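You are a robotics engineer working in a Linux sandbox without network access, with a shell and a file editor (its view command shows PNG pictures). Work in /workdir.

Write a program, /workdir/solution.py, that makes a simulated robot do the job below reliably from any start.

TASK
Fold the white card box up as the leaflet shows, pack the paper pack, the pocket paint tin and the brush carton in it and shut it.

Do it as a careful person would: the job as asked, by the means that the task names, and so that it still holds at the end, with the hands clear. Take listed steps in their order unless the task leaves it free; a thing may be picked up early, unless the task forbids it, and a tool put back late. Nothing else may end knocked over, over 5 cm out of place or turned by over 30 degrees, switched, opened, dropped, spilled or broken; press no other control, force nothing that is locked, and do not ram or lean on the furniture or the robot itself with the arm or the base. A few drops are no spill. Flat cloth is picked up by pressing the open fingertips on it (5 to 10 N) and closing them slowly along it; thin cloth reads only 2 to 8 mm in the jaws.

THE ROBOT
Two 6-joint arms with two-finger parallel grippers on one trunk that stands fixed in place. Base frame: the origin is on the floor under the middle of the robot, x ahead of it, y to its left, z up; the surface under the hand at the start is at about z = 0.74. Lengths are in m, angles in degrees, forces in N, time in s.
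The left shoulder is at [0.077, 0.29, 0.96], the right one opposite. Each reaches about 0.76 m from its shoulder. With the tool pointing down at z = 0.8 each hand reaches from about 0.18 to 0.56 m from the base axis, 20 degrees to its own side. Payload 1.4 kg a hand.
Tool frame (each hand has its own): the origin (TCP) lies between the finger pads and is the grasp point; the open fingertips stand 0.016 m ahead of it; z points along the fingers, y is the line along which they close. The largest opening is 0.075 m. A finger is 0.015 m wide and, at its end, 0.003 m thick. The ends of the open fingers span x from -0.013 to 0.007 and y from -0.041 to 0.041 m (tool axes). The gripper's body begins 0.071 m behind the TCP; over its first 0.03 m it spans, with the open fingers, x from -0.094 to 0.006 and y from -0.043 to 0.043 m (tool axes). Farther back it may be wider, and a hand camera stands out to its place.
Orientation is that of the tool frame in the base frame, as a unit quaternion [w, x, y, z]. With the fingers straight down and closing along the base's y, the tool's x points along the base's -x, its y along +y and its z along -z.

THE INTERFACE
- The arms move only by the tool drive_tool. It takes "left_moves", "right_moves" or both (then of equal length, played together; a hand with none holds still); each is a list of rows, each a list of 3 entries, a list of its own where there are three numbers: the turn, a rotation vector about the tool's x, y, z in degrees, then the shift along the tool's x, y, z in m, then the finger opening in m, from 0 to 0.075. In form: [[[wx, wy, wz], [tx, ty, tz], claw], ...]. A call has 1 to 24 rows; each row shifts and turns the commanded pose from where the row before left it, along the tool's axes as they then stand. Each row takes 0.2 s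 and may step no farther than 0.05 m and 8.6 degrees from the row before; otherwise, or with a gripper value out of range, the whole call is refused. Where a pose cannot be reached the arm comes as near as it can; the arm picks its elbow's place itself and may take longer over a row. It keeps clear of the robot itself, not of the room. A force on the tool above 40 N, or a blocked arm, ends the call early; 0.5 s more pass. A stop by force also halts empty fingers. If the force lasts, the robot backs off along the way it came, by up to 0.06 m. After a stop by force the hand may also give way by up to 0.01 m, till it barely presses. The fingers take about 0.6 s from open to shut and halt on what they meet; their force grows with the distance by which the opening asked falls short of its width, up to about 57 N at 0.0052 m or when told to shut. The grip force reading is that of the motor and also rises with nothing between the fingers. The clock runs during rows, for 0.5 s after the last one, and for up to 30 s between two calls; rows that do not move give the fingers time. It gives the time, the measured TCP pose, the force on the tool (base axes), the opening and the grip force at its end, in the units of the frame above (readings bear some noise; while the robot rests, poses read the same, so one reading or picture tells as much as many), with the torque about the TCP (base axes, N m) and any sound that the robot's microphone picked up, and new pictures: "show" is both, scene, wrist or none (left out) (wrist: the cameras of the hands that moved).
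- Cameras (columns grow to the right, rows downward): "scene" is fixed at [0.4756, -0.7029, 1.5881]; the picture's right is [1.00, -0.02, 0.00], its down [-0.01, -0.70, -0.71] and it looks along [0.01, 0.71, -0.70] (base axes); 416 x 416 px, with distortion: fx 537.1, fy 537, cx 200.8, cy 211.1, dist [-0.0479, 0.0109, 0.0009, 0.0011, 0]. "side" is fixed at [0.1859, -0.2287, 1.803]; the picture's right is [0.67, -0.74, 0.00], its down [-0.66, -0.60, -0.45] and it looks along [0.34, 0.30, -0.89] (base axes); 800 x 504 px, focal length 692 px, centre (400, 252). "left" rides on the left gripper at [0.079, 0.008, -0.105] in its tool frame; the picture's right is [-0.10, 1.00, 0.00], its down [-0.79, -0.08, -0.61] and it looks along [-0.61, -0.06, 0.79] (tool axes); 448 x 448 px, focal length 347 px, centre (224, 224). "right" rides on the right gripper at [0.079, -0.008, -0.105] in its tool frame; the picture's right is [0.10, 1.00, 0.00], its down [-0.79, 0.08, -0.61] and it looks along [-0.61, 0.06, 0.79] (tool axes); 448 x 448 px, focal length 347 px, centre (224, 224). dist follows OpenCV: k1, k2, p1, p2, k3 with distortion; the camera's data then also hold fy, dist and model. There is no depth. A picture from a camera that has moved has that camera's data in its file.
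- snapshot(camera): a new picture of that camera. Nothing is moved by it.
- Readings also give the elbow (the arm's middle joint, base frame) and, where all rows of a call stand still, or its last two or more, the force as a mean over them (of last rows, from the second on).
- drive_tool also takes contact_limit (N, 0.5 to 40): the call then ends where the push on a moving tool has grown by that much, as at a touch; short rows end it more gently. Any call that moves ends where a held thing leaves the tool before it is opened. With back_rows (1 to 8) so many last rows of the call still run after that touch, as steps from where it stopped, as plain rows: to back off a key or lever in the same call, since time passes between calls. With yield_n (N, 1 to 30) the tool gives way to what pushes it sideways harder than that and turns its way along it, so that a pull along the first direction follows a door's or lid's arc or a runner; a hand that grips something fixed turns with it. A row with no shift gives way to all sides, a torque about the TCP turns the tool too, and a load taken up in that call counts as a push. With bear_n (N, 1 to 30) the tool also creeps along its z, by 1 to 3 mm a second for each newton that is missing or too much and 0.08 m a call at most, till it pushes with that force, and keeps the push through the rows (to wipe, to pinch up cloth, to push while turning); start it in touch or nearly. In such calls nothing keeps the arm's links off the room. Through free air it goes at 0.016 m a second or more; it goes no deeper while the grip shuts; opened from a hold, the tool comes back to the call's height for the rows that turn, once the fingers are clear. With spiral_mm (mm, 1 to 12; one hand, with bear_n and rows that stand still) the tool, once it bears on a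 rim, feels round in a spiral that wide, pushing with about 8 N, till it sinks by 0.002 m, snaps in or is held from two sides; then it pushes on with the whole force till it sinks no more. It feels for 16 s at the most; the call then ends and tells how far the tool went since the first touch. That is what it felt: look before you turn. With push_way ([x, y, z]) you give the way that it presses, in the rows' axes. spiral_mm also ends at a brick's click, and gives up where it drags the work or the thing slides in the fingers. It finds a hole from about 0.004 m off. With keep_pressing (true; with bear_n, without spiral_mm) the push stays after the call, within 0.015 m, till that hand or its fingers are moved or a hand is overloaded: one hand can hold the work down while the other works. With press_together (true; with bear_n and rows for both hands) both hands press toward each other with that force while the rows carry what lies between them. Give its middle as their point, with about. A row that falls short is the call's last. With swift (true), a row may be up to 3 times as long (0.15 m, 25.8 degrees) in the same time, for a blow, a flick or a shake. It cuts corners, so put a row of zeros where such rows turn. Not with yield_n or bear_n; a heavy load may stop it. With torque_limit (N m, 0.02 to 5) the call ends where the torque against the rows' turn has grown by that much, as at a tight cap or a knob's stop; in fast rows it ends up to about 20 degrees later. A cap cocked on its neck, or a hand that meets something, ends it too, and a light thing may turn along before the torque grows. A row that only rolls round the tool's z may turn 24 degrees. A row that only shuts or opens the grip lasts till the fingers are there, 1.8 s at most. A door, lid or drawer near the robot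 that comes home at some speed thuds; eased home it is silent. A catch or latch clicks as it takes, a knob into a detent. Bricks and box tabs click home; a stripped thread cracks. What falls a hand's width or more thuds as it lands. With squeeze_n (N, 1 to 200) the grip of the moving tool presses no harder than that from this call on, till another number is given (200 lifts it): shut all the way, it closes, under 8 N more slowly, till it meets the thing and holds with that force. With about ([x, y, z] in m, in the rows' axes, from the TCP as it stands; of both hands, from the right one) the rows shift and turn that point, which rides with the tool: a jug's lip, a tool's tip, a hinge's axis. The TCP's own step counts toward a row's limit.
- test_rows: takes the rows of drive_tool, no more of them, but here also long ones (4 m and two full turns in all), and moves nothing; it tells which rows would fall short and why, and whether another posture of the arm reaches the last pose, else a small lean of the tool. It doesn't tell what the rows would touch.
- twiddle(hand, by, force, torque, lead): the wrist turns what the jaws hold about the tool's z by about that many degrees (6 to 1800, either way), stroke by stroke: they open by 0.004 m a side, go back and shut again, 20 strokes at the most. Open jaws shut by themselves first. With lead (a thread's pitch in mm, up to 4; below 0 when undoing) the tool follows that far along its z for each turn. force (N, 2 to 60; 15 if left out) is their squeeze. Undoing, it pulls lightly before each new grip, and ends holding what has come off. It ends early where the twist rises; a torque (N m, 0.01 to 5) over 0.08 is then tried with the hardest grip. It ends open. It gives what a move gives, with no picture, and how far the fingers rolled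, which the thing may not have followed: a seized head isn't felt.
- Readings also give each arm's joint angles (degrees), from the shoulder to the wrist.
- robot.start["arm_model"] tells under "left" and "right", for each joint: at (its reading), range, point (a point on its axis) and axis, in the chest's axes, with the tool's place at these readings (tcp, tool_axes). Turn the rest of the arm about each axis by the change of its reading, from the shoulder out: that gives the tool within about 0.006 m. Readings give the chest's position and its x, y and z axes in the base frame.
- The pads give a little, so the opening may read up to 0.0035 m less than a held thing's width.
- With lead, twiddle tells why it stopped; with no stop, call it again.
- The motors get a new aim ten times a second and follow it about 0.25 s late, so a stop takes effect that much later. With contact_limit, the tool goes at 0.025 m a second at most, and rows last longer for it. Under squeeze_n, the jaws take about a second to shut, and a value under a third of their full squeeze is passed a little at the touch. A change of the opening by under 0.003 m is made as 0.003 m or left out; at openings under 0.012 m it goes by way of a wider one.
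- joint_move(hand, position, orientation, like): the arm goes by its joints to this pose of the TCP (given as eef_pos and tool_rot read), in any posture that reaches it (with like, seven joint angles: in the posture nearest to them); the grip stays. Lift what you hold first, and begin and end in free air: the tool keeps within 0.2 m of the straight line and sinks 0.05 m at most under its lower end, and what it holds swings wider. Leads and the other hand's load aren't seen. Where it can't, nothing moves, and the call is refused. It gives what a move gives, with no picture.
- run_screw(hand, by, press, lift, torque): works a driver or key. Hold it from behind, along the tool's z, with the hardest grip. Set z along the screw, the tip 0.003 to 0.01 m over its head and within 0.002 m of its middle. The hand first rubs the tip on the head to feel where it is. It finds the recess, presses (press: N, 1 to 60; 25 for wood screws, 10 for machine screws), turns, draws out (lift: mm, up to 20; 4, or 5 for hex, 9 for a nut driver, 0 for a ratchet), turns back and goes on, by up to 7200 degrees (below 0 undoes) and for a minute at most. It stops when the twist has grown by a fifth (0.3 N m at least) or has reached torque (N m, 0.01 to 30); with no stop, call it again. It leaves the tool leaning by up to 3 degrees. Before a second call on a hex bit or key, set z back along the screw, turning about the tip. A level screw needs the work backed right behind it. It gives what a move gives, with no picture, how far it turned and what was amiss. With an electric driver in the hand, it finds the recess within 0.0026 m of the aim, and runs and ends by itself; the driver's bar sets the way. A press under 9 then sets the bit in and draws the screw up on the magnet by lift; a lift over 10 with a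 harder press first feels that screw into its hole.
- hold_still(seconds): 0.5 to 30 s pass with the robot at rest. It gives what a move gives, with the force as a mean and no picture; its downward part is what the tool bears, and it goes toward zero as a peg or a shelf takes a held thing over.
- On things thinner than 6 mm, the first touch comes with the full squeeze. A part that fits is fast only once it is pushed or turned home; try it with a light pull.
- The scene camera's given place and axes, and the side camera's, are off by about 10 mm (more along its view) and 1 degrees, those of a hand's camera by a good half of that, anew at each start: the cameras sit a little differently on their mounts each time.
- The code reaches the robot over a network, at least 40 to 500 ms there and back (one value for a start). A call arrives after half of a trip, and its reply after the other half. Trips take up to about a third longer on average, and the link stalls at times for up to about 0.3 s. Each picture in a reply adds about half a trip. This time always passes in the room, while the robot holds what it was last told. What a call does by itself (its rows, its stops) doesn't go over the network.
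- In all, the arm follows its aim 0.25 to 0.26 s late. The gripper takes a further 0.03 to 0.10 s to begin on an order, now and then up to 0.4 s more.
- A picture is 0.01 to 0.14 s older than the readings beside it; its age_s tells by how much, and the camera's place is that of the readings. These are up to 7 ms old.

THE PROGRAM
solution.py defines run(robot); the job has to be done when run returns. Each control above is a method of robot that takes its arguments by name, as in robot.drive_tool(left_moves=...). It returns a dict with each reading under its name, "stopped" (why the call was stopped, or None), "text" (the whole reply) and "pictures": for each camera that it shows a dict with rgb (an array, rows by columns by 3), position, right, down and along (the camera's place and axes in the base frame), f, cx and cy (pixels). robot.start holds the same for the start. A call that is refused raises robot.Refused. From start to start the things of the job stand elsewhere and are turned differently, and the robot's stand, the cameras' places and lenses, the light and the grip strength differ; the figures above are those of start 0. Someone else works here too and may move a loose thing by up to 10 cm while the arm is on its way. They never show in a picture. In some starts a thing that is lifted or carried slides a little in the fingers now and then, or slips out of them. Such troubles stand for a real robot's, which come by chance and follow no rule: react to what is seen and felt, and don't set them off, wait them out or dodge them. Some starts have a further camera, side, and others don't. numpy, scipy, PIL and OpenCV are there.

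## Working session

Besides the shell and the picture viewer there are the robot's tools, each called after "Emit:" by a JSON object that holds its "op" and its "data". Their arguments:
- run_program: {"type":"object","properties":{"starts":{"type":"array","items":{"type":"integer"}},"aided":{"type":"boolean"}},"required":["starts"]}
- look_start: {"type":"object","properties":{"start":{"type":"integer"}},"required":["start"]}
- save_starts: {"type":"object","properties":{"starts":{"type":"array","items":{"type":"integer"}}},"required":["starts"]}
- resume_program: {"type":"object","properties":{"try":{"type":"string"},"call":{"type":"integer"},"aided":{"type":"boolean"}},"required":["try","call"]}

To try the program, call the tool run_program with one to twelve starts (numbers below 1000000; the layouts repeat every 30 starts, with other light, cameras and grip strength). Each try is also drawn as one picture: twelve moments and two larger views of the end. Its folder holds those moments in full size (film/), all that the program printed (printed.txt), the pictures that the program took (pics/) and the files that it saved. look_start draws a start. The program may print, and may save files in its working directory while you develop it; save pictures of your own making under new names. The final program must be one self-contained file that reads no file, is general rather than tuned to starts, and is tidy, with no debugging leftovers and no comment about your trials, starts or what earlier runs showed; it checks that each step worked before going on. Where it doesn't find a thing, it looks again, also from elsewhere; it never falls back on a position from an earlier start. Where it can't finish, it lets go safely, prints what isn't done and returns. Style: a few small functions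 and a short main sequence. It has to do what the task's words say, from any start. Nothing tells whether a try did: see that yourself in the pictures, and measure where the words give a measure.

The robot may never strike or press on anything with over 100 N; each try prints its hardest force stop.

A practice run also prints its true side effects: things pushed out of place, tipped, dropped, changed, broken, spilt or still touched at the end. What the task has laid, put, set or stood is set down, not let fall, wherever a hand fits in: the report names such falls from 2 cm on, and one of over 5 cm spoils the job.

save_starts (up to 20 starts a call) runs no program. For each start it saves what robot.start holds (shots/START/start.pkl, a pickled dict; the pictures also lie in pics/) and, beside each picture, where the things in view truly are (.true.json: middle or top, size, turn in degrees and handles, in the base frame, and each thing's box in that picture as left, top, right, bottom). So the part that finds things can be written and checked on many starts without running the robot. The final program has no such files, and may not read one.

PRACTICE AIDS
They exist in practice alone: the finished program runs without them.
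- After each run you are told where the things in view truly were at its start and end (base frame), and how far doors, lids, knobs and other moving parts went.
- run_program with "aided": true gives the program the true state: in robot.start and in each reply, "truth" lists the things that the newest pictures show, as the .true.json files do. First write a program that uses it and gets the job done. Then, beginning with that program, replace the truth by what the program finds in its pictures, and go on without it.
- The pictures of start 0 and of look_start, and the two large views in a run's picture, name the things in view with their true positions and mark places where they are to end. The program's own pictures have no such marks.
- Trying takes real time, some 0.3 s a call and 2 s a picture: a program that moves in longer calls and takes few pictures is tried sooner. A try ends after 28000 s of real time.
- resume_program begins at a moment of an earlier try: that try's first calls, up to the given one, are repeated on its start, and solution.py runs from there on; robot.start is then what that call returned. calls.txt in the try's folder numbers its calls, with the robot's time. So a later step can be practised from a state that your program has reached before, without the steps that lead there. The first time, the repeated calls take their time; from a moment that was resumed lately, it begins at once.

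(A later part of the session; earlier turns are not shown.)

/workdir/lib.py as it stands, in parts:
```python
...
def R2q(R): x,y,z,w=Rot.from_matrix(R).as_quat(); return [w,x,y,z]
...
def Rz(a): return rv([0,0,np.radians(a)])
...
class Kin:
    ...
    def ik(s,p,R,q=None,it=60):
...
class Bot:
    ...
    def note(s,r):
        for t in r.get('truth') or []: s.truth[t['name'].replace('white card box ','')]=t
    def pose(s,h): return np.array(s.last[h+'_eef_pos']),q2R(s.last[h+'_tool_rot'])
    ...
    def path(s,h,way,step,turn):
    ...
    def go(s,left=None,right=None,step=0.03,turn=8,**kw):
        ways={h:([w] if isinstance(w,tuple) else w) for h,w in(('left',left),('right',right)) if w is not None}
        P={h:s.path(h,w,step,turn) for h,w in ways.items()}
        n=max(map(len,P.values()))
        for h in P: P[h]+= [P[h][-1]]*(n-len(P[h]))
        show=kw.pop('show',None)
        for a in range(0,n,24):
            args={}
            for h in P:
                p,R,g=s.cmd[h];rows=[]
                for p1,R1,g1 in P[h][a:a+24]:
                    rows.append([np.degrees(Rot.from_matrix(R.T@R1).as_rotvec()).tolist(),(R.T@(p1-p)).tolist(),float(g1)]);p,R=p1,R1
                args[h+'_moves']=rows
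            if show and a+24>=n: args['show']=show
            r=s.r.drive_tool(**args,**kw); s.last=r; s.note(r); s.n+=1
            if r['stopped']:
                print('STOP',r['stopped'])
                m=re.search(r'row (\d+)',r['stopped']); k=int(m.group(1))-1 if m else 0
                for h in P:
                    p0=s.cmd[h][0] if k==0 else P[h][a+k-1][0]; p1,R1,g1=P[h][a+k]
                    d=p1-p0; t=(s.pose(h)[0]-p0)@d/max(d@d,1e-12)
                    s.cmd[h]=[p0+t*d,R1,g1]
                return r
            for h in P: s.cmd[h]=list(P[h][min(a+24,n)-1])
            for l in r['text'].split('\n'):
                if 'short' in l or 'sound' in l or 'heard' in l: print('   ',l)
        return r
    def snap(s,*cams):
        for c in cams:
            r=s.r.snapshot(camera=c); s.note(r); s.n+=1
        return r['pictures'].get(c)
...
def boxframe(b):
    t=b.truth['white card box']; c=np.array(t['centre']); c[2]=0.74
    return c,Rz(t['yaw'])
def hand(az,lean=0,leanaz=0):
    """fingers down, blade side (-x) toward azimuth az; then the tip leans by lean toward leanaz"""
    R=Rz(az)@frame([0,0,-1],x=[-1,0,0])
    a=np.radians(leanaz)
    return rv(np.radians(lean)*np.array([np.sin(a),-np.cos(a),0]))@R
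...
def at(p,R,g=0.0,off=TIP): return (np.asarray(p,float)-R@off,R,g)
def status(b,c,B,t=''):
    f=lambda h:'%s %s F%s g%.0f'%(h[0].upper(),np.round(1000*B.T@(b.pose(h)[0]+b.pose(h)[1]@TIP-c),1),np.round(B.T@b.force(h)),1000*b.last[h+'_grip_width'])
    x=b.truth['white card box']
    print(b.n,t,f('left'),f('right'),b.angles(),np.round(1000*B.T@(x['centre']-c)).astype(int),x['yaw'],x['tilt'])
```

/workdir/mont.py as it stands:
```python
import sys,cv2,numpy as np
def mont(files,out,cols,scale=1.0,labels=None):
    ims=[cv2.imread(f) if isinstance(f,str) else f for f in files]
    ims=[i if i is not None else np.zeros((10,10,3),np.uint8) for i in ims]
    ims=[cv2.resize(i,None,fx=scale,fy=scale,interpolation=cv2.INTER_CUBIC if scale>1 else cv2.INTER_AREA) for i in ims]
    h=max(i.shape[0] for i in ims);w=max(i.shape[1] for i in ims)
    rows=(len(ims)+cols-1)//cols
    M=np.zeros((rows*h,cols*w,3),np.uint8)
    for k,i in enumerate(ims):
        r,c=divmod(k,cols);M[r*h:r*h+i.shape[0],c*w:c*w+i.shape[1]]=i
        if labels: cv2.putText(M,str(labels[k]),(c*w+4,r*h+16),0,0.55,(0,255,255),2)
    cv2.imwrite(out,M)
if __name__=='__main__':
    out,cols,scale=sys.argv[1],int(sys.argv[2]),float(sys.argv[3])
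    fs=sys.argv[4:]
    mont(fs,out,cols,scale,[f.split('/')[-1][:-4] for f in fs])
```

Emit:
{"op": "run_program", "data": {"starts": [6], "aided": true}}

```text
start 6: the program ran to its end; ended at 43 s after 25 calls; force stops 0; side effects: kit box is still touched; picture: runs/006_start6/film.png
truly, at the start (base frame, m): white card box middle [0.404, 0.084, 0.741], turned 2.0 degrees; paper pack middle [0.381, -0.217, 0.748], turned 167.0 degrees; white card box inside top [0.404, 0.086, 0.743], turned 2.0 degrees; pocket paint tin middle [0.246, -0.172, 0.749], turned -12.0 degrees; brush carton middle [0.505, -0.221, 0.748], turned 44.0 degrees; white card box left side middle [0.292, 0.079, 0.741], turned to 0.0 degrees (shut 90.0, open 0.0); white card box left back ear middle [0.288, 0.18, 0.741], turned to 0.0 degrees (shut 90.0, open 0.0); white card box left front ear middle [0.297, -0.023, 0.741], turned to -0.0 degrees (shut 90.0, open 0.0); white card box back wall middle [0.399, 0.186, 0.741], turned to -0.0 degrees (shut 90.0, open 0.0); white card box front wall middle [0.408, -0.018, 0.741], turned to -0.0 degrees (shut 90.0, open 0.0); white card box wall top middle [0.409, -0.046, 0.741], turned to -0.0 degrees (shut 90.0, open 0.0); white card box inner wall middle [0.41, -0.074, 0.741], turned to -0.0 degrees (shut 90.0, open 0.0); white card box right side middle [0.515, 0.089, 0.741], turned to 0.0 degrees (shut 90.0, open 0.0); white card box left lid wing middle [0.294, 0.281, 0.741], turned to 0.0 degrees (shut 90.0, open 0.0); white card box lid middle [0.395, 0.282, 0.741], turned to 0.0 degrees (shut 90.0, open 0.0); white card box right back ear middle [0.511, 0.19, 0.741], turned to 0.0 degrees (shut 90.0,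 open 0.0)
truly, at the end (base frame, m): white card box middle [0.407, 0.082, 0.741], turned 3.0 degrees; paper pack middle [0.381, -0.217, 0.748], turned 167.0 degrees; white card box inside top [0.407, 0.084, 0.743], turned 3.0 degrees; pocket paint tin middle [0.246, -0.172, 0.749], turned -12.0 degrees; brush carton middle [0.505, -0.221, 0.748], turned 44.0 degrees; white card box back wall middle [0.401, 0.184, 0.741], turned to 0.0 degrees (shut 90.0, open 0.0); white card box left side middle [0.296, 0.076, 0.742], turned to 0.0 degrees (shut 90.0, open 0.0); white card box left front ear middle [0.301, -0.027, 0.742], turned to -0.0 degrees (shut 90.0, open 0.0); white card box right back ear middle [0.513, 0.189, 0.742], turned to 0.0 degrees (shut 90.0, open 0.0); white card box right side middle [0.519, 0.088, 0.742], turned to 0.0 degrees (shut 90.0, open 0.0); white card box lid middle [0.396, 0.28, 0.741], turned to -0.0 degrees (shut 90.0, open 0.0); white card box right lid wing middle [0.497, 0.289, 0.742], turned to 0.0 degrees (shut 90.0, open 0.0); white card box left back ear middle [0.29, 0.177, 0.742], turned to 0.0 degrees (shut 90.0, open 0.0); white card box front wall middle [0.413, -0.02, 0.742], turned to -0.0 degrees (shut 90.0, open 0.0); white card box wall top middle [0.414, -0.048, 0.742], turned to -0.0 degrees (shut 90.0, open 0.0); white card box left lid wing middle [0.295, 0.277, 0.742], turned to 0.0 degrees (shut 90.0, open 0.0)
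truly, parts that move: white card box left side turns from 90 (shut) to 0 (open) degrees: 0 at the start, 0 to 0 on the way, 0 at the end; white card box left back ear turns from 90 (shut) to 0 (open) degrees: 0 at the start, 0 to 0 on the way, 0 at the end; white card box left front ear turns from 90 (shut) to 0 (open) degrees: -0 at the start, -0 to -0 on the way, -0 at the end; white card box back wall turns from 90 (shut) to 0 (open) degrees: -0 at the start, -0 to -0 on the way, 0 at the end; white card box front wall turns from 90 (shut) to 0 (open) degrees: -0 at the start, -0 to -0 on the way, -0 at the end; white card box wall top turns from 90 (shut) to 0 (open) degrees: -0 at the start, -0 to -0 on the way, -0 at the end; white card box inner wall turns from 90 (shut) to 0 (open) degrees: -0 at the start, -0 to -0 on the way, -0 at the end; white card box right side turns from 90 (shut) to 0 (open) degrees: 0 at the start, 0 to 0 on the way, 0 at the end
1  L [23.5 64.3 77. ] F[-3.  2. -1.] g0 R [-148.7  -42.8   87. ] F[1. 0. 1.] g0 {} [0 0 1] 2.0 0
2  L [33.6 57.5  9.1] F[-2.  1.  6.] g0 R [-150.7  -41.6    3. ] F[-1. -5.  9.] g0 {} [ 1 -1  1] 2.0 0
3 -0.145 L [40.3 55.   9.8] F[ 0. -0.  4.] g0 R [-148.8  -42.9    2.9] F[-5. -5.  8.] g0 {} [ 1 -1  1] 2.0 0
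4 -0.137 L [40.3 55.   9.8] F[-0.  0.  5.] g0 R [-147.9  -43.1    2.9] F[-6. -6. 10.] g0 {} [ 1 -1  1] 2.0 0
5 -0.13 L [40.2 55.   9.8] F[-1. -0.  5.] g0 R [-147.2  -43.2    3.1] F[-8. -7. 14.] g0 {} [ 1 -1  1] 2.0 0
8 10 L [40.2 54.7  9.9] F[-0.  1.  4.] g0 R [-136.9  -42.7    5. ] F[-2. -1.  2.] g0 {} [ 2 -1  1] 3.0 0
9 20 L [40.2 54.5  9.9] F[-1.  1.  2.] g0 R [-135.7  -43.2    6.3] F[-2.  0. -1.] g0 {} [ 3 -2  1] 3.0 0
10 30 L [40.1 54.5  9.9] F[-0.  1.  4.] g0 R [-135.4  -46.6    5.8] F[-2.  1. -3.] g0 {} [ 3 -2  1] 3.0 0
11 45 L [40.1 54.4  9.9] F[-0.  0.  4.] g0 R [-123.4  -44.2   16. ] F[-1.  1. -2.] g0 {} [ 3 -2  1] 3.0 0
14 -0.1 L [40.1 54.4  9.9] F[-1. -1.  5.] g0 R [-103.6  -41.    24.8] F[-2. -0.  0.] g0 {} [ 3 -2  1] 3.0 0
15 -0.09 L [40.1 54.4  9.9] F[-1. -0.  3.] g0 R [-91.6 -40.2  30.2] F[-3. -2.  1.] g0 {} [ 3 -2  1] 3.0 0
16 -0.08 L [40.1 54.4  9.9] F[-1. -0.  4.] g0 R [-79.9 -40.   30.4] F[-3. -2.  1.] g0 {} [ 3 -2  1] 3.0 0
17 -0.07 L [40.1 54.4  9.9] F[-1.  0.  5.] g0 R [-71.5 -39.5  30.5] F[-2. -2.  0.] g0 {} [ 3 -2  1] 3.0 0
20 -0.07 L [40.1 54.4  9.9] F[-1.  1.  5.] g0 R [-150.2  -43.1   23.5] F[ 2.  1. -1.] g0 {} [ 3 -2  1] 3.0 0
20  L [40.1 54.4  9.9] F[-0.  0.  4.] g0 R [-150.   -42.7   23.9] F[ 3.  2. -1.] g0 {} [ 3 -2  1] 3.0 0
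20  L [40.1 54.4  9.9] F[-0.  0.  4.] g0 R [-150.   -42.7   23.9] F[ 3.  2. -0.] g0 {} [ 3 -2  1] 3.0 0
20  L [40.1 54.4  9.9] F[-0. -0.  4.] g0 R [-150.   -42.7   23.9] F[ 2.  3. -2.] g0 {} [ 3 -2  1] 3.0 0
```

```bash
cd /workdir; cat > solution.py <<'E'
import sys; sys.path.insert(0,'/workdir')
from lib import *
def run(robot):
    b=Bot(robot)
    c,B=boxframe(b); P=lambda x,y,z:c+B@np.array([x,y,z])
    st=lambda t='':status(b,c,B,t)
    R=lambda t:B@hand(-90,t,0)
    print(R(0))
    # tool y is along +X here: the inner finger is at -y
    off=lambda g:np.array([0,-g/2,0.016])
    b.go(left=at(P(0.073,0.0,0.05),R(-2),0.075,off(0.075))); st()
    b.go(left=at(P(0.073,0.0,-0.008),R(-2),0.075,off(0.075)),step=0.01); st()
    b.snap('left','scene')
    b.go(left=(None,None,0.0),squeeze_n=6); st()
    b.go(left=[(None,)]*5); st()
    b.snap('left')
    g=b.last['left_grip_width']
    for t in [5,10,15,20,30,40,50,60]:
        b.go(left=at(P(0.073+(0.075-g)/2,0.0,-0.008),R(t),0.0,off(g)),turn=2); st(t)
        if t in(20,40,60): b.snap('left','scene')
    b.go(left=(None,None,0.075)); st()
    b.go(left=(b.cmd['left'][0]+[0,0,0.06],)); st()
    for i in range(2):
        b.last=robot.hold_still(seconds=3); b.note(b.last); st()
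    b.snap('left','scene')
E
```

```text
(no output)
```

Emit:
{"op": "run_program", "data": {"starts": [6], "aided": true}}

```text
start 6: the program ran to its end; ended at 43 s after 27 calls; force stops 0; side effects: kit box right side is still touched; picture: runs/007_start6/film.png
truly, at the start (base frame, m): white card box middle [0.404, 0.084, 0.741], turned 2.0 degrees; paper pack middle [0.381, -0.217, 0.748], turned 167.0 degrees; white card box inside top [0.404, 0.086, 0.743], turned 2.0 degrees; pocket paint tin middle [0.246, -0.172, 0.749], turned -12.0 degrees; brush carton middle [0.505, -0.221, 0.748], turned 44.0 degrees; white card box left side middle [0.292, 0.079, 0.741], turned to 0.0 degrees (shut 90.0, open 0.0); white card box left back ear middle [0.288, 0.18, 0.741], turned to 0.0 degrees (shut 90.0, open 0.0); white card box left front ear middle [0.297, -0.023, 0.741], turned to -0.0 degrees (shut 90.0, open 0.0); white card box back wall middle [0.399, 0.186, 0.741], turned to -0.0 degrees (shut 90.0, open 0.0); white card box front wall middle [0.408, -0.018, 0.741], turned to -0.0 degrees (shut 90.0, open 0.0); white card box wall top middle [0.409, -0.046, 0.741], turned to -0.0 degrees (shut 90.0, open 0.0); white card box inner wall middle [0.41, -0.074, 0.741], turned to -0.0 degrees (shut 90.0, open 0.0); white card box right side middle [0.515, 0.089, 0.741], turned to 0.0 degrees (shut 90.0, open 0.0); white card box left lid wing middle [0.294, 0.281, 0.741], turned to 0.0 degrees (shut 90.0, open 0.0); white card box lid middle [0.395, 0.282, 0.741], turned to 0.0 degrees (shut 90.0, open 0.0); white card box right back ear middle [0.511, 0.19, 0.741], turned to 0.0 degrees (shut 90.0, open 0.0)
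truly, at the end (base frame, m): white card box middle [0.396, 0.086, 0.741], turned 3.0 degrees; paper pack middle [0.381, -0.217, 0.748], turned 167.0 degrees; white card box inside top [0.396, 0.087, 0.743], turned 3.0 degrees; pocket paint tin middle [0.246, -0.172, 0.749], turned -12.0 degrees; brush carton middle [0.505, -0.221, 0.748], turned 44.0 degrees; white card box right side middle [0.508, 0.091, 0.741], turned to -0.0 degrees (shut 90.0, open 0.0); white card box right back ear middle [0.503, 0.192, 0.742], turned to 0.0 degrees (shut 90.0, open 0.0); white card box right front ear middle [0.512, -0.012, 0.742], turned to 0.0 degrees (shut 90.0, open 0.0); white card box back wall middle [0.392, 0.187, 0.741], turned to -0.0 degrees (shut 90.0, open 0.0); leaflet middle [0.678, 0.072, 0.873], turned -88.0 degrees; white card box front wall middle [0.401, -0.016, 0.741], turned to -0.0 degrees (shut 90.0, open 0.0); white card box wall top middle [0.402, -0.044, 0.741], turned to 0.0 degrees (shut 90.0, open 0.0); white card box right lid wing middle [0.489, 0.291, 0.742], turned to 0.0 degrees (shut 90.0, open 0.0); white card box inner wall middle [0.403, -0.072, 0.741], turned to -0.0 degrees (shut 90.0, open 0.0); white card box lid middle [0.388, 0.284, 0.741], turned to 0.0 degrees (shut 90.0, open 0.0); white card box left side middle [0.285, 0.081, 0.742], turned to 0.0 degrees (shut 90.0, open 0.0)
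truly, parts that move: white card box left side turns from 90 (shut) to 0 (open) degrees: 0 at the start, 0 to 0 on the way, 0 at the end; white card box left back ear turns from 90 (shut) to 0 (open) degrees: 0 at the start, 0 to 0 on the way, 0 at the end; white card box left front ear turns from 90 (shut) to 0 (open) degrees: -0 at the start, -0 to -0 on the way, -0 at the end; white card box back wall turns from 90 (shut) to 0 (open) degrees: -0 at the start, -0 to -0 on the way, -0 at the end; white card box front wall turns from 90 (shut) to 0 (open) degrees: -0 at the start, -0 to -0 on the way, -0 at the end; white card box wall top turns from 90 (shut) to 0 (open) degrees: -0 at the start, -0 to -0 on the way, 0 at the end; white card box inner wall turns from 90 (shut) to 0 (open) degrees: -0 at the start, -0 to -0 on the way, -0 at the end; white card box right side turns from 90 (shut) to 0 (open) degrees: 0 at the start, 0 to 0 on the way, -0 at the end
[[-0.0349  0.9994  0.    ]
 [ 0.9994  0.0349  0.    ]
 [ 0.      0.     -1.    ]]
1  L [113.8  -3.5  55.2] F[-2.  3. -1.] g75 R [-117.8 -233.3  259.5] F[-1. -1. -0.] g75 {} [0 0 1] 2.0 0
2  L [97.3  2.2 10.1] F[ 1. -2.  8.] g74 R [-117.8 -233.3  259.5] F[-0. -0.  0.] g75 {} [0 0 1] 2.0 0
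5  L [119.2  -3.5   6.8] F[0. 0. 2.] g0 R [-117.8 -233.3  259.5] F[-0.  0.  0.] g75 {} [-11  -2   2] 1.0 0
6  L [119.2  -3.5   6.7] F[ 1. -1.  2.] g0 R [-117.8 -233.3  259.5] F[0. 0. 0.] g75 {} [-11  -2   1] 1.0 0
8 5 L [111.4  -9.    7. ] F[ 2. -3.  5.] g0 R [-117.8 -233.3  259.5] F[-0. -0.  0.] g75 {} [-11  -2   1] 1.0 0
9 10 L [110.9  -9.2   7.9] F[ 0. -3.  7.] g0 R [-117.8 -233.3  259.5] F[-1. -0.  0.] g75 {} [-11  -2   1] 1.0 0
10 15 L [110.2  -9.3   9.2] F[-0. -3.  9.] g0 R [-117.8 -233.3  259.5] F[ 1.  0. -0.] g75 {} [-11  -2   1] 1.0 0
11 20 L [110.1  -9.3  10.4] F[-2. -4.  9.] g0 R [-117.8 -233.3  259.5] F[-0. -0. -0.] g75 {} [-11  -2   1] 1.0 0
14 30 L [117.7  -8.   13.1] F[ 0. -2.  7.] g0 R [-117.8 -233.3  259.5] F[ 0. -0.  1.] g75 {} [-1 -1  2] 2.0 0
15 40 L [122.8  -7.6  15.6] F[-1. -2.  6.] g0 R [-117.8 -233.3  259.5] F[ 0. -0. -0.] g75 {} [ 7 -1  1] 2.0 0
18 50 L [123.5  -7.8  17.5] F[-0. -0.  5.] g0 R [-117.8 -233.3  259.5] F[-0. -1.  0.] g75 {} [ 8 -1  1] 2.0 0
19 60 L [121.   -6.5  17.8] F[-1. -0.  4.] g0 R [-117.8 -233.3  259.5] F[-0. -1. -1.] g75 {} [ 8 -1  1] 2.0 0
    left hand out of reach, approached as far as the arm can: row 1 (row 1: the arm can't take that pose from this posture; short by 0.0 m and 5.0 degrees)
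22  L [134.9  -4.8  53. ] F[0. 0. 6.] g74 R [-117.8 -233.3  259.5] F[-1. -0.  1.] g75 {} [ 9 -2  2] 2.0 0
23  L [113.    3.1  54.8] F[ 2. -1. -3.] g74 R [-117.8 -233.3  259.5] F[-1. -0.  0.] g75 {} [-7  2  1] 3.0 0
23  L [111.9   3.6  54.7] F[ 2. -1. -1.] g74 R [-117.8 -233.3  259.5] F[ 0. -0.  0.] g75 {} [-8  2  1] 3.0 0
23  L [111.9   3.6  54.6] F[ 2. -1. -1.] g74 R [-117.8 -233.3  259.5] F[1. 0. 0.] g75 {} [-8  2  1] 3.0 0
```

```bash
cd /workdir; python3 mont.py v/a.png 3 1 $(ls runs/007_start6/pics/*.png | grep -v 000_ | head -3)
```

```text
(no output)
```

View /workdir/v/a.png

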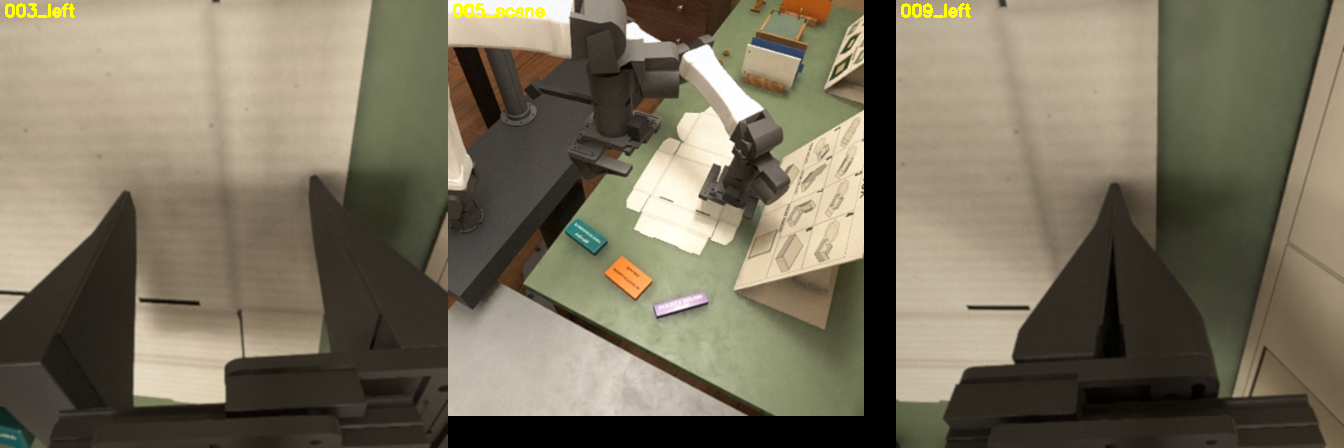

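```bash
cd /workdir; cat > solution.py <<'E'
import sys; sys.path.insert(0,'/workdir')
from lib import *
def run(robot):
    b=Bot(robot)
    c,B=boxframe(b); P=lambda x,y,z:c+B@np.array([x,y,z])
    rng=np.random.default_rng(1); data=[]
    park={'left':(np.array([0.2,0.5,1.0]),hand(40)),'right':(np.array([0.25,-0.45,1.0]),hand(-30))}
    for h,o in(('left','right'),('right','left')):
        K=Kin(robot.start,h); n=0
        b.go(**{o:park[o]})
        while n<22:
            tgt=P(rng.uniform(-.06,.06),rng.uniform(-.1,.22 if h=='left' else 0.05),0)
            R=hand(rng.uniform(-150,60) if h=='left' else rng.uniform(-60,150),rng.uniform(0,45),rng.uniform(0,360))
            v=R@np.array([-.45,0,.89])
            if v[2]>-0.6: continue
            d=rng.uniform(0.2,0.33)
            p=tgt-v*d-R@np.array([0.079,0,-0.105])
            if p[2]<0.82 or p[0]>0.5 or p[0]<0.25: continue
            q,e=K.ik(p,R,b.q(h))
            if e>1e-3 or np.min(np.minimum(q-K.rng[:,0],K.rng[:,1]-q))<4: continue
            try: r=robot.joint_move(hand=h,position=p.tolist(),orientation=R2q(R))
            except robot.Refused as ex: print('ref',ex); continue
            b.last=r; b.cmd[h]=[p,R,0.075]
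            r=robot.hold_still(seconds=0.5); b.last=r; b.note(r)
            pic=b.snap(h); n+=1
            data.append(dict(h=h,pic=pic,cmd=(p,R),pose=b.pose(h),q=b.q(h),truth=dict(b.truth)))
        robot.joint_move(hand=h,position=park[h][0].tolist(),orientation=R2q(park[h][1])); b.cmd[h]=[*park[h],0.075]
    pickle.dump((data,{k:v for k,v in robot.start.items()}),open('data.pkl','wb'))
E
```

```text
(no output)
```

Emit:
{"op": "run_program", "data": {"starts": [6,18], "aided": true}}

```text
start 6: the program crashed; ended at 0 s after 1 calls; force stops 0; side effects: none; picture: runs/008_start6/film.png
truly, at the start (base frame, m): white card box middle [0.404, 0.084, 0.741], turned 2.0 degrees; paper pack middle [0.381, -0.217, 0.748], turned 167.0 degrees; white card box inside top [0.404, 0.086, 0.743], turned 2.0 degrees; pocket paint tin middle [0.246, -0.172, 0.749], turned -12.0 degrees; brush carton middle [0.505, -0.221, 0.748], turned 44.0 degrees; white card box left side middle [0.292, 0.079, 0.741], turned to 0.0 degrees (shut 90.0, open 0.0); white card box left back ear middle [0.288, 0.18, 0.741], turned to 0.0 degrees (shut 90.0, open 0.0); white card box left front ear middle [0.297, -0.023, 0.741], turned to -0.0 degrees (shut 90.0, open 0.0); white card box back wall middle [0.399, 0.186, 0.741], turned to -0.0 degrees (shut 90.0, open 0.0); white card box front wall middle [0.408, -0.018, 0.741], turned to -0.0 degrees (shut 90.0, open 0.0); white card box wall top middle [0.409, -0.046, 0.741], turned to -0.0 degrees (shut 90.0, open 0.0); white card box inner wall middle [0.41, -0.074, 0.741], turned to -0.0 degrees (shut 90.0, open 0.0); white card box right side middle [0.515, 0.089, 0.741], turned to 0.0 degrees (shut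 90.0, open 0.0); white card box left lid wing middle [0.294, 0.281, 0.741], turned to 0.0 degrees (shut 90.0, open 0.0); white card box lid middle [0.395, 0.282, 0.741], turned to 0.0 degrees (shut 90.0, open 0.0); white card box right back ear middle [0.511, 0.19, 0.741], turned to 0.0 degrees (shut 90.0, open 0.0)
truly, at the end (base frame, m): white card box middle [0.404, 0.084, 0.741], turned 2.0 degrees; paper pack middle [0.381, -0.217, 0.748], turned 167.0 degrees; white card box inside top [0.404, 0.086, 0.743], turned 2.0 degrees; pocket paint tin middle [0.246, -0.172, 0.749], turned -12.0 degrees; brush carton middle [0.505, -0.221, 0.748], turned 44.0 degrees; white card box left side middle [0.292, 0.079, 0.741], turned to 0.0 degrees (shut 90.0, open 0.0); white card box left back ear middle [0.288, 0.18, 0.741], turned to 0.0 degrees (shut 90.0, open 0.0); white card box left front ear middle [0.297, -0.023, 0.741], turned to -0.0 degrees (shut 90.0, open 0.0); white card box back wall middle [0.399, 0.186, 0.741], turned to -0.0 degrees (shut 90.0, open 0.0); white card box front wall middle [0.408, -0.018, 0.741], turned to -0.0 degrees (shut 90.0, open 0.0); white card box wall top middle [0.409, -0.046, 0.741], turned to -0.0 degrees (shut 90.0, open 0.0); white card box inner wall middle [0.41, -0.074, 0.741], turned to -0.0 degrees (shut 90.0, open 0.0); white card box right side middle [0.515, 0.089, 0.741], turned to 0.0 degrees (shut 90.0, open 0.0); white card box left lid wing middle [0.294, 0.281, 0.741], turned to 0.0 degrees (shut 90.0, open 0.0); white card box lid middle [0.395, 0.282, 0.741], turned to 0.0 degrees (shut 90.0, open 0.0); white card box right back ear middle [0.511, 0.19, 0.741], turned to 0.0 degrees (shut 90.0, open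 0.0)
truly, parts that move: white card box left side turns from 90 (shut) to 0 (open) degrees: 0 at the start, 0 to 0 on the way, 0 at the end; white card box left back ear turns from 90 (shut) to 0 (open) degrees: 0 at the start, 0 to 0 on the way, 0 at the end; white card box left front ear turns from 90 (shut) to 0 (open) degrees: -0 at the start, -0 to -0 on the way, -0 at the end; white card box back wall turns from 90 (shut) to 0 (open) degrees: -0 at the start, -0 to -0 on the way, -0 at the end; white card box front wall turns from 90 (shut) to 0 (open) degrees: -0 at the start, -0 to -0 on the way, -0 at the end; white card box wall top turns from 90 (shut) to 0 (open) degrees: -0 at the start, -0 to -0 on the way, -0 at the end; white card box inner wall turns from 90 (shut) to 0 (open) degrees: -0 at the start, -0 to -0 on the way, -0 at the end; white card box right side turns from 90 (shut) to 0 (open) degrees: 0 at the start, 0 to 0 on the way, 0 at the end
Traceback (most recent call last):
  File "solution.py", line 10, in run
    b.go(**{o:park[o]})
    ~~~~^^^^^^^^^^^^^^^
  File "/workdir/lib.py", line 81, in go
    r=s.r.drive_tool(**args,**kw); s.last=r; s.note(r); s.n+=1
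Refused: 0.0751 is not a number from 0 to 0.075

start 18: the program ran to its end; ended at 125 s after 136 calls; force stops 0; side effects: none; picture: runs/008_start18/film.png
truly, at the start (base frame, m): white card box middle [0.425, 0.082, 0.741], turned 0.0 degrees; paper pack middle [0.293, -0.107, 0.748], turned 147.0 degrees; white card box inside top [0.425, 0.083, 0.743], turned 0.0 degrees; pocket paint tin middle [0.311, -0.221, 0.749], turned -162.0 degrees; brush carton middle [0.585, -0.137, 0.748], turned -134.0 degrees; white card box left side middle [0.313, 0.081, 0.741], turned to 0.0 degrees (shut 90.0, open 0.0); white card box left back ear middle [0.313, 0.182, 0.741], turned to 0.0 degrees (shut 90.0, open 0.0); white card box left front ear middle [0.313, -0.021, 0.741], turned to -0.0 degrees (shut 90.0, open 0.0); white card box back wall middle [0.424, 0.183, 0.741], turned to -0.0 degrees (shut 90.0, open 0.0); white card box front wall middle [0.425, -0.02, 0.741], turned to -0.0 degrees (shut 90.0, open 0.0); white card box wall top middle [0.425, -0.049, 0.741], turned to -0.0 degrees (shut 90.0, open 0.0); white card box left lid wing middle [0.323, 0.283, 0.741], turned to 0.0 degrees (shut 90.0, open 0.0); white card box inner wall middle [0.425, -0.077, 0.741], turned to -0.0 degrees (shut 90.0, open 0.0); white card box lid middle [0.424, 0.28, 0.741], turned to 0.0 degrees (shut 90.0, open 0.0); white card box right side middle [0.536, 0.082, 0.741], turned to 0.0 degrees (shut 90.0, open 0.0); white card box right back ear middle [0.536, 0.183, 0.741], turned to 0.0 degrees (shut 90.0, open 0.0)
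truly, at the end (base frame, m): white card box middle [0.425, 0.082, 0.741], turned 0.0 degrees; paper pack middle [0.293, -0.107, 0.748], turned 147.0 degrees; white card box inside top [0.425, 0.083, 0.743], turned 0.0 degrees; pocket paint tin middle [0.311, -0.221, 0.749], turned -162.0 degrees; brush carton middle [0.585, -0.137, 0.748], turned -134.0 degrees; brass thumb nut middle [0.319, 0.7, 0.746], turned -90.0 degrees; white card box left lid wing middle [0.323, 0.283, 0.741], turned to 0.0 degrees (shut 90.0, open 0.0); white card box lid flap middle [0.424, 0.372, 0.741], turned to 0.0 degrees (shut 90.0, open 0.0); white page block middle [0.484, 0.666, 0.801], turned 0.0 degrees; brass thumb nut middle [0.319, 0.76, 0.746], turned -90.0 degrees; white card box lid middle [0.424, 0.28, 0.741], turned to 0.0 degrees (shut 90.0, open 0.0); blue divider middle [0.49, 0.711, 0.801], turned 0.0 degrees; white card box left back ear middle [0.313, 0.182, 0.741], turned to 0.0 degrees (shut 90.0, open 0.0); brown page block middle [0.484, 0.754, 0.801], turned 0.0 degrees; slotted block middle [0.484, 0.71, 0.753], turned -90.0 degrees
truly, parts that move: white card box left side turns from 90 (shut) to 0 (open) degrees: 0 at the start, 0 to 0 on the way, 0 at the end; white card box left back ear turns from 90 (shut) to 0 (open) degrees: 0 at the start, 0 to 0 on the way, 0 at the end; white card box left front ear turns from 90 (shut) to 0 (open) degrees: -0 at the start, -0 to -0 on the way, -0 at the end; white card box back wall turns from 90 (shut) to 0 (open) degrees: -0 at the start, -0 to -0 on the way, -0 at the end; white card box front wall turns from 90 (shut) to 0 (open) degrees: -0 at the start, -0 to -0 on the way, -0 at the end; white card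 box wall top turns from 90 (shut) to 0 (open) degrees: -0 at the start, -0 to -0 on the way, -0 at the end; white card box left lid wing turns from 90 (shut) to 0 (open) degrees: 0 at the start, 0 to 0 on the way, 0 at the end; white card box inner wall turns from 90 (shut) to 0 (open) degrees: -0 at the start, -0 to -0 on the way, -0 at the end
```

```bash
cd /workdir; sed -i 's/,float(g1)\])/,float(np.clip(g1,0,0.075))])/' lib.py; python3 - <<'E'
from lib import *
from mont import *
data,start=pickle.load(open('runs/008_start18/data.pkl','rb'))
mont([d['pic']['rgb'][:,:,::-1].copy() for d in data[:24]],'v/a.png',6,0.65,list(range(24)))
E
```

```text
(no output)
```

View /workdir/v/a.png

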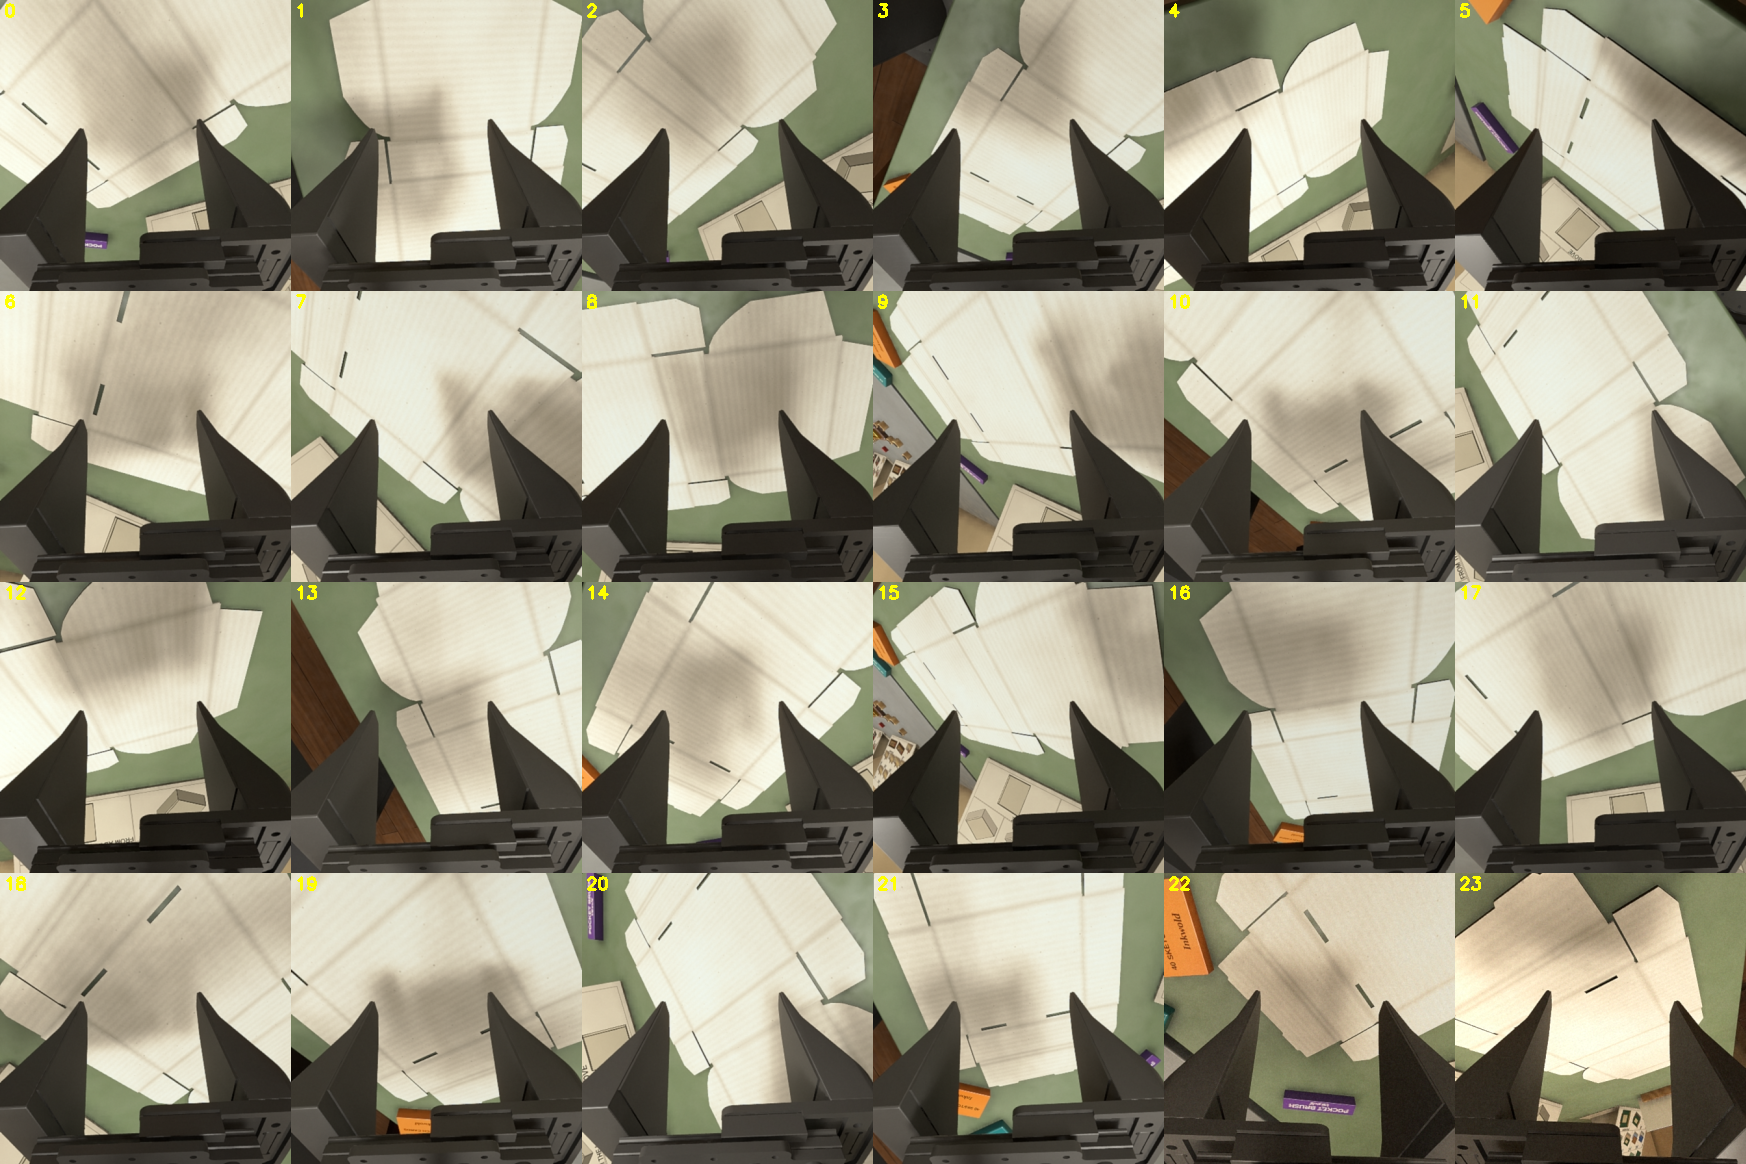

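```bash
cd /workdir; cat >> lib.py <<'E'
def camR(p): return np.array([p['right'],p['down'],p['along']],float)
def project(p,X,R=None,C=None):
    R=camR(p) if R is None else R; C=p['position'] if C is None else C
    Y=(X-C)@R.T; x=Y[...,0]/Y[...,2]; y=Y[...,1]/Y[...,2]
    if 'dist' in p:
        k1,k2,p1,p2,k3=p['dist']; r=x*x+y*y; f=1+k1*r+k2*r*r+k3*r**3
        x,y=x*f+2*p1*x*y+p2*(r+2*x*x),y*f+p1*(r+2*y*y)+2*p2*x*y
    return np.stack([p['f']*x+p['cx']-0.5,p.get('fy',p['f'])*y+p['cy']-0.5],-1)
def truth_of(i):
    import json
    T={}
    for c in ['scene','side','left','right']:
        for t in json.load(open(f'/workdir/shots/{i}/pics/000_{c}.true.json'))['things']: T[t['name'].replace('white card box ','')]=t
    return T
E
python3 - <<'E'
from lib import *
from mont import *
res=0.001
xs=np.arange(-0.17,0.17,res);ys=np.arange(0.34,-0.22,-res)
G=np.stack([*np.meshgrid(xs,ys),np.full((len(ys),len(xs)),0.0015)],-1)
ims=[]
for i in range(30):
    s=pickle.load(open(f'shots/{i}/start.pkl','rb'));t=truth_of(i)['white card box']
    c=np.array(t['centre']);c[2]=.74
    p=s['pictures']['side'];uv=project(p,G@Rz(t['yaw']).T+c).astype(np.float32)
    ims.append(cv2.remap(p['rgb'],uv[...,0],uv[...,1],cv2.INTER_CUBIC))
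g=[im[...,2].astype(np.float32) for im in ims]
g=[np.clip(x/np.percentile(x,80),0.45,1) for x in g]
ref=np.median(g,0).astype(np.float32)
for it,bl in enumerate([15,5,3]):
    W=[];Hs=[]
    for x in g:
        H=np.eye(3,dtype=np.float32)
        try:
            _,H2=cv2.findTransformECC(ref,x,np.eye(2,3,dtype=np.float32),cv2.MOTION_EUCLIDEAN,(3,50,1e-5),None,21); H[:2]=H2
            cc,H=cv2.findTransformECC(ref,x,H,cv2.MOTION_HOMOGRAPHY,(3,50,1e-5),None,bl)
        except Exception as e: cc=0
        Hs.append((cc,H));W.append(cv2.warpPerspective(x,H,x.shape[::-1],flags=cv2.INTER_CUBIC|cv2.WARP_INVERSE_MAP))
    ref=np.median(W,0).astype(np.float32)
print(np.round([c for c,H in Hs],2))
good=[k for k,(c,H) in enumerate(Hs) if c>0.85]
S=np.diag([1/3,1/3,1]);S[:2,2]=-1/3
out=np.median([cv2.warpPerspective(ims[k],Hs[k][1]@S,(len(xs)*3,len(ys)*3),flags=cv2.INTER_CUBIC|cv2.WARP_INVERSE_MAP) for k in good],0).astype(np.uint8)[...,::-1].copy()
cv2.imwrite('v/tmpl.png',out)
for x in range(-160,161,20):
    u=int((x+170)*3+1);cv2.line(out,(u,0),(u,out.shape[0]),(255,0,0),1) ;cv2.putText(out,str(x),(u-14,12),0,0.4,(0,255,255))
for y in range(-200,330,20):
    v=int((340-y)*3+1);cv2.line(out,(0,v),(out.shape[1],v),(255,0,0),1);cv2.putText(out,str(y),(0,v),0,0.4,(0,255,255))
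cv2.imwrite('v/a.png',out)
E
```

```text
[0.46 0.48 0.88 0.56 0.89 0.4  0.85 0.56 0.47 0.91 0.63 0.45 0.52 0.56 0.85 0.75 0.83 0.93 0.86 0.58 0.87 0.93 0.94 0.91 0.89 0.86 0.78 0.65 0.52 0.75]
```

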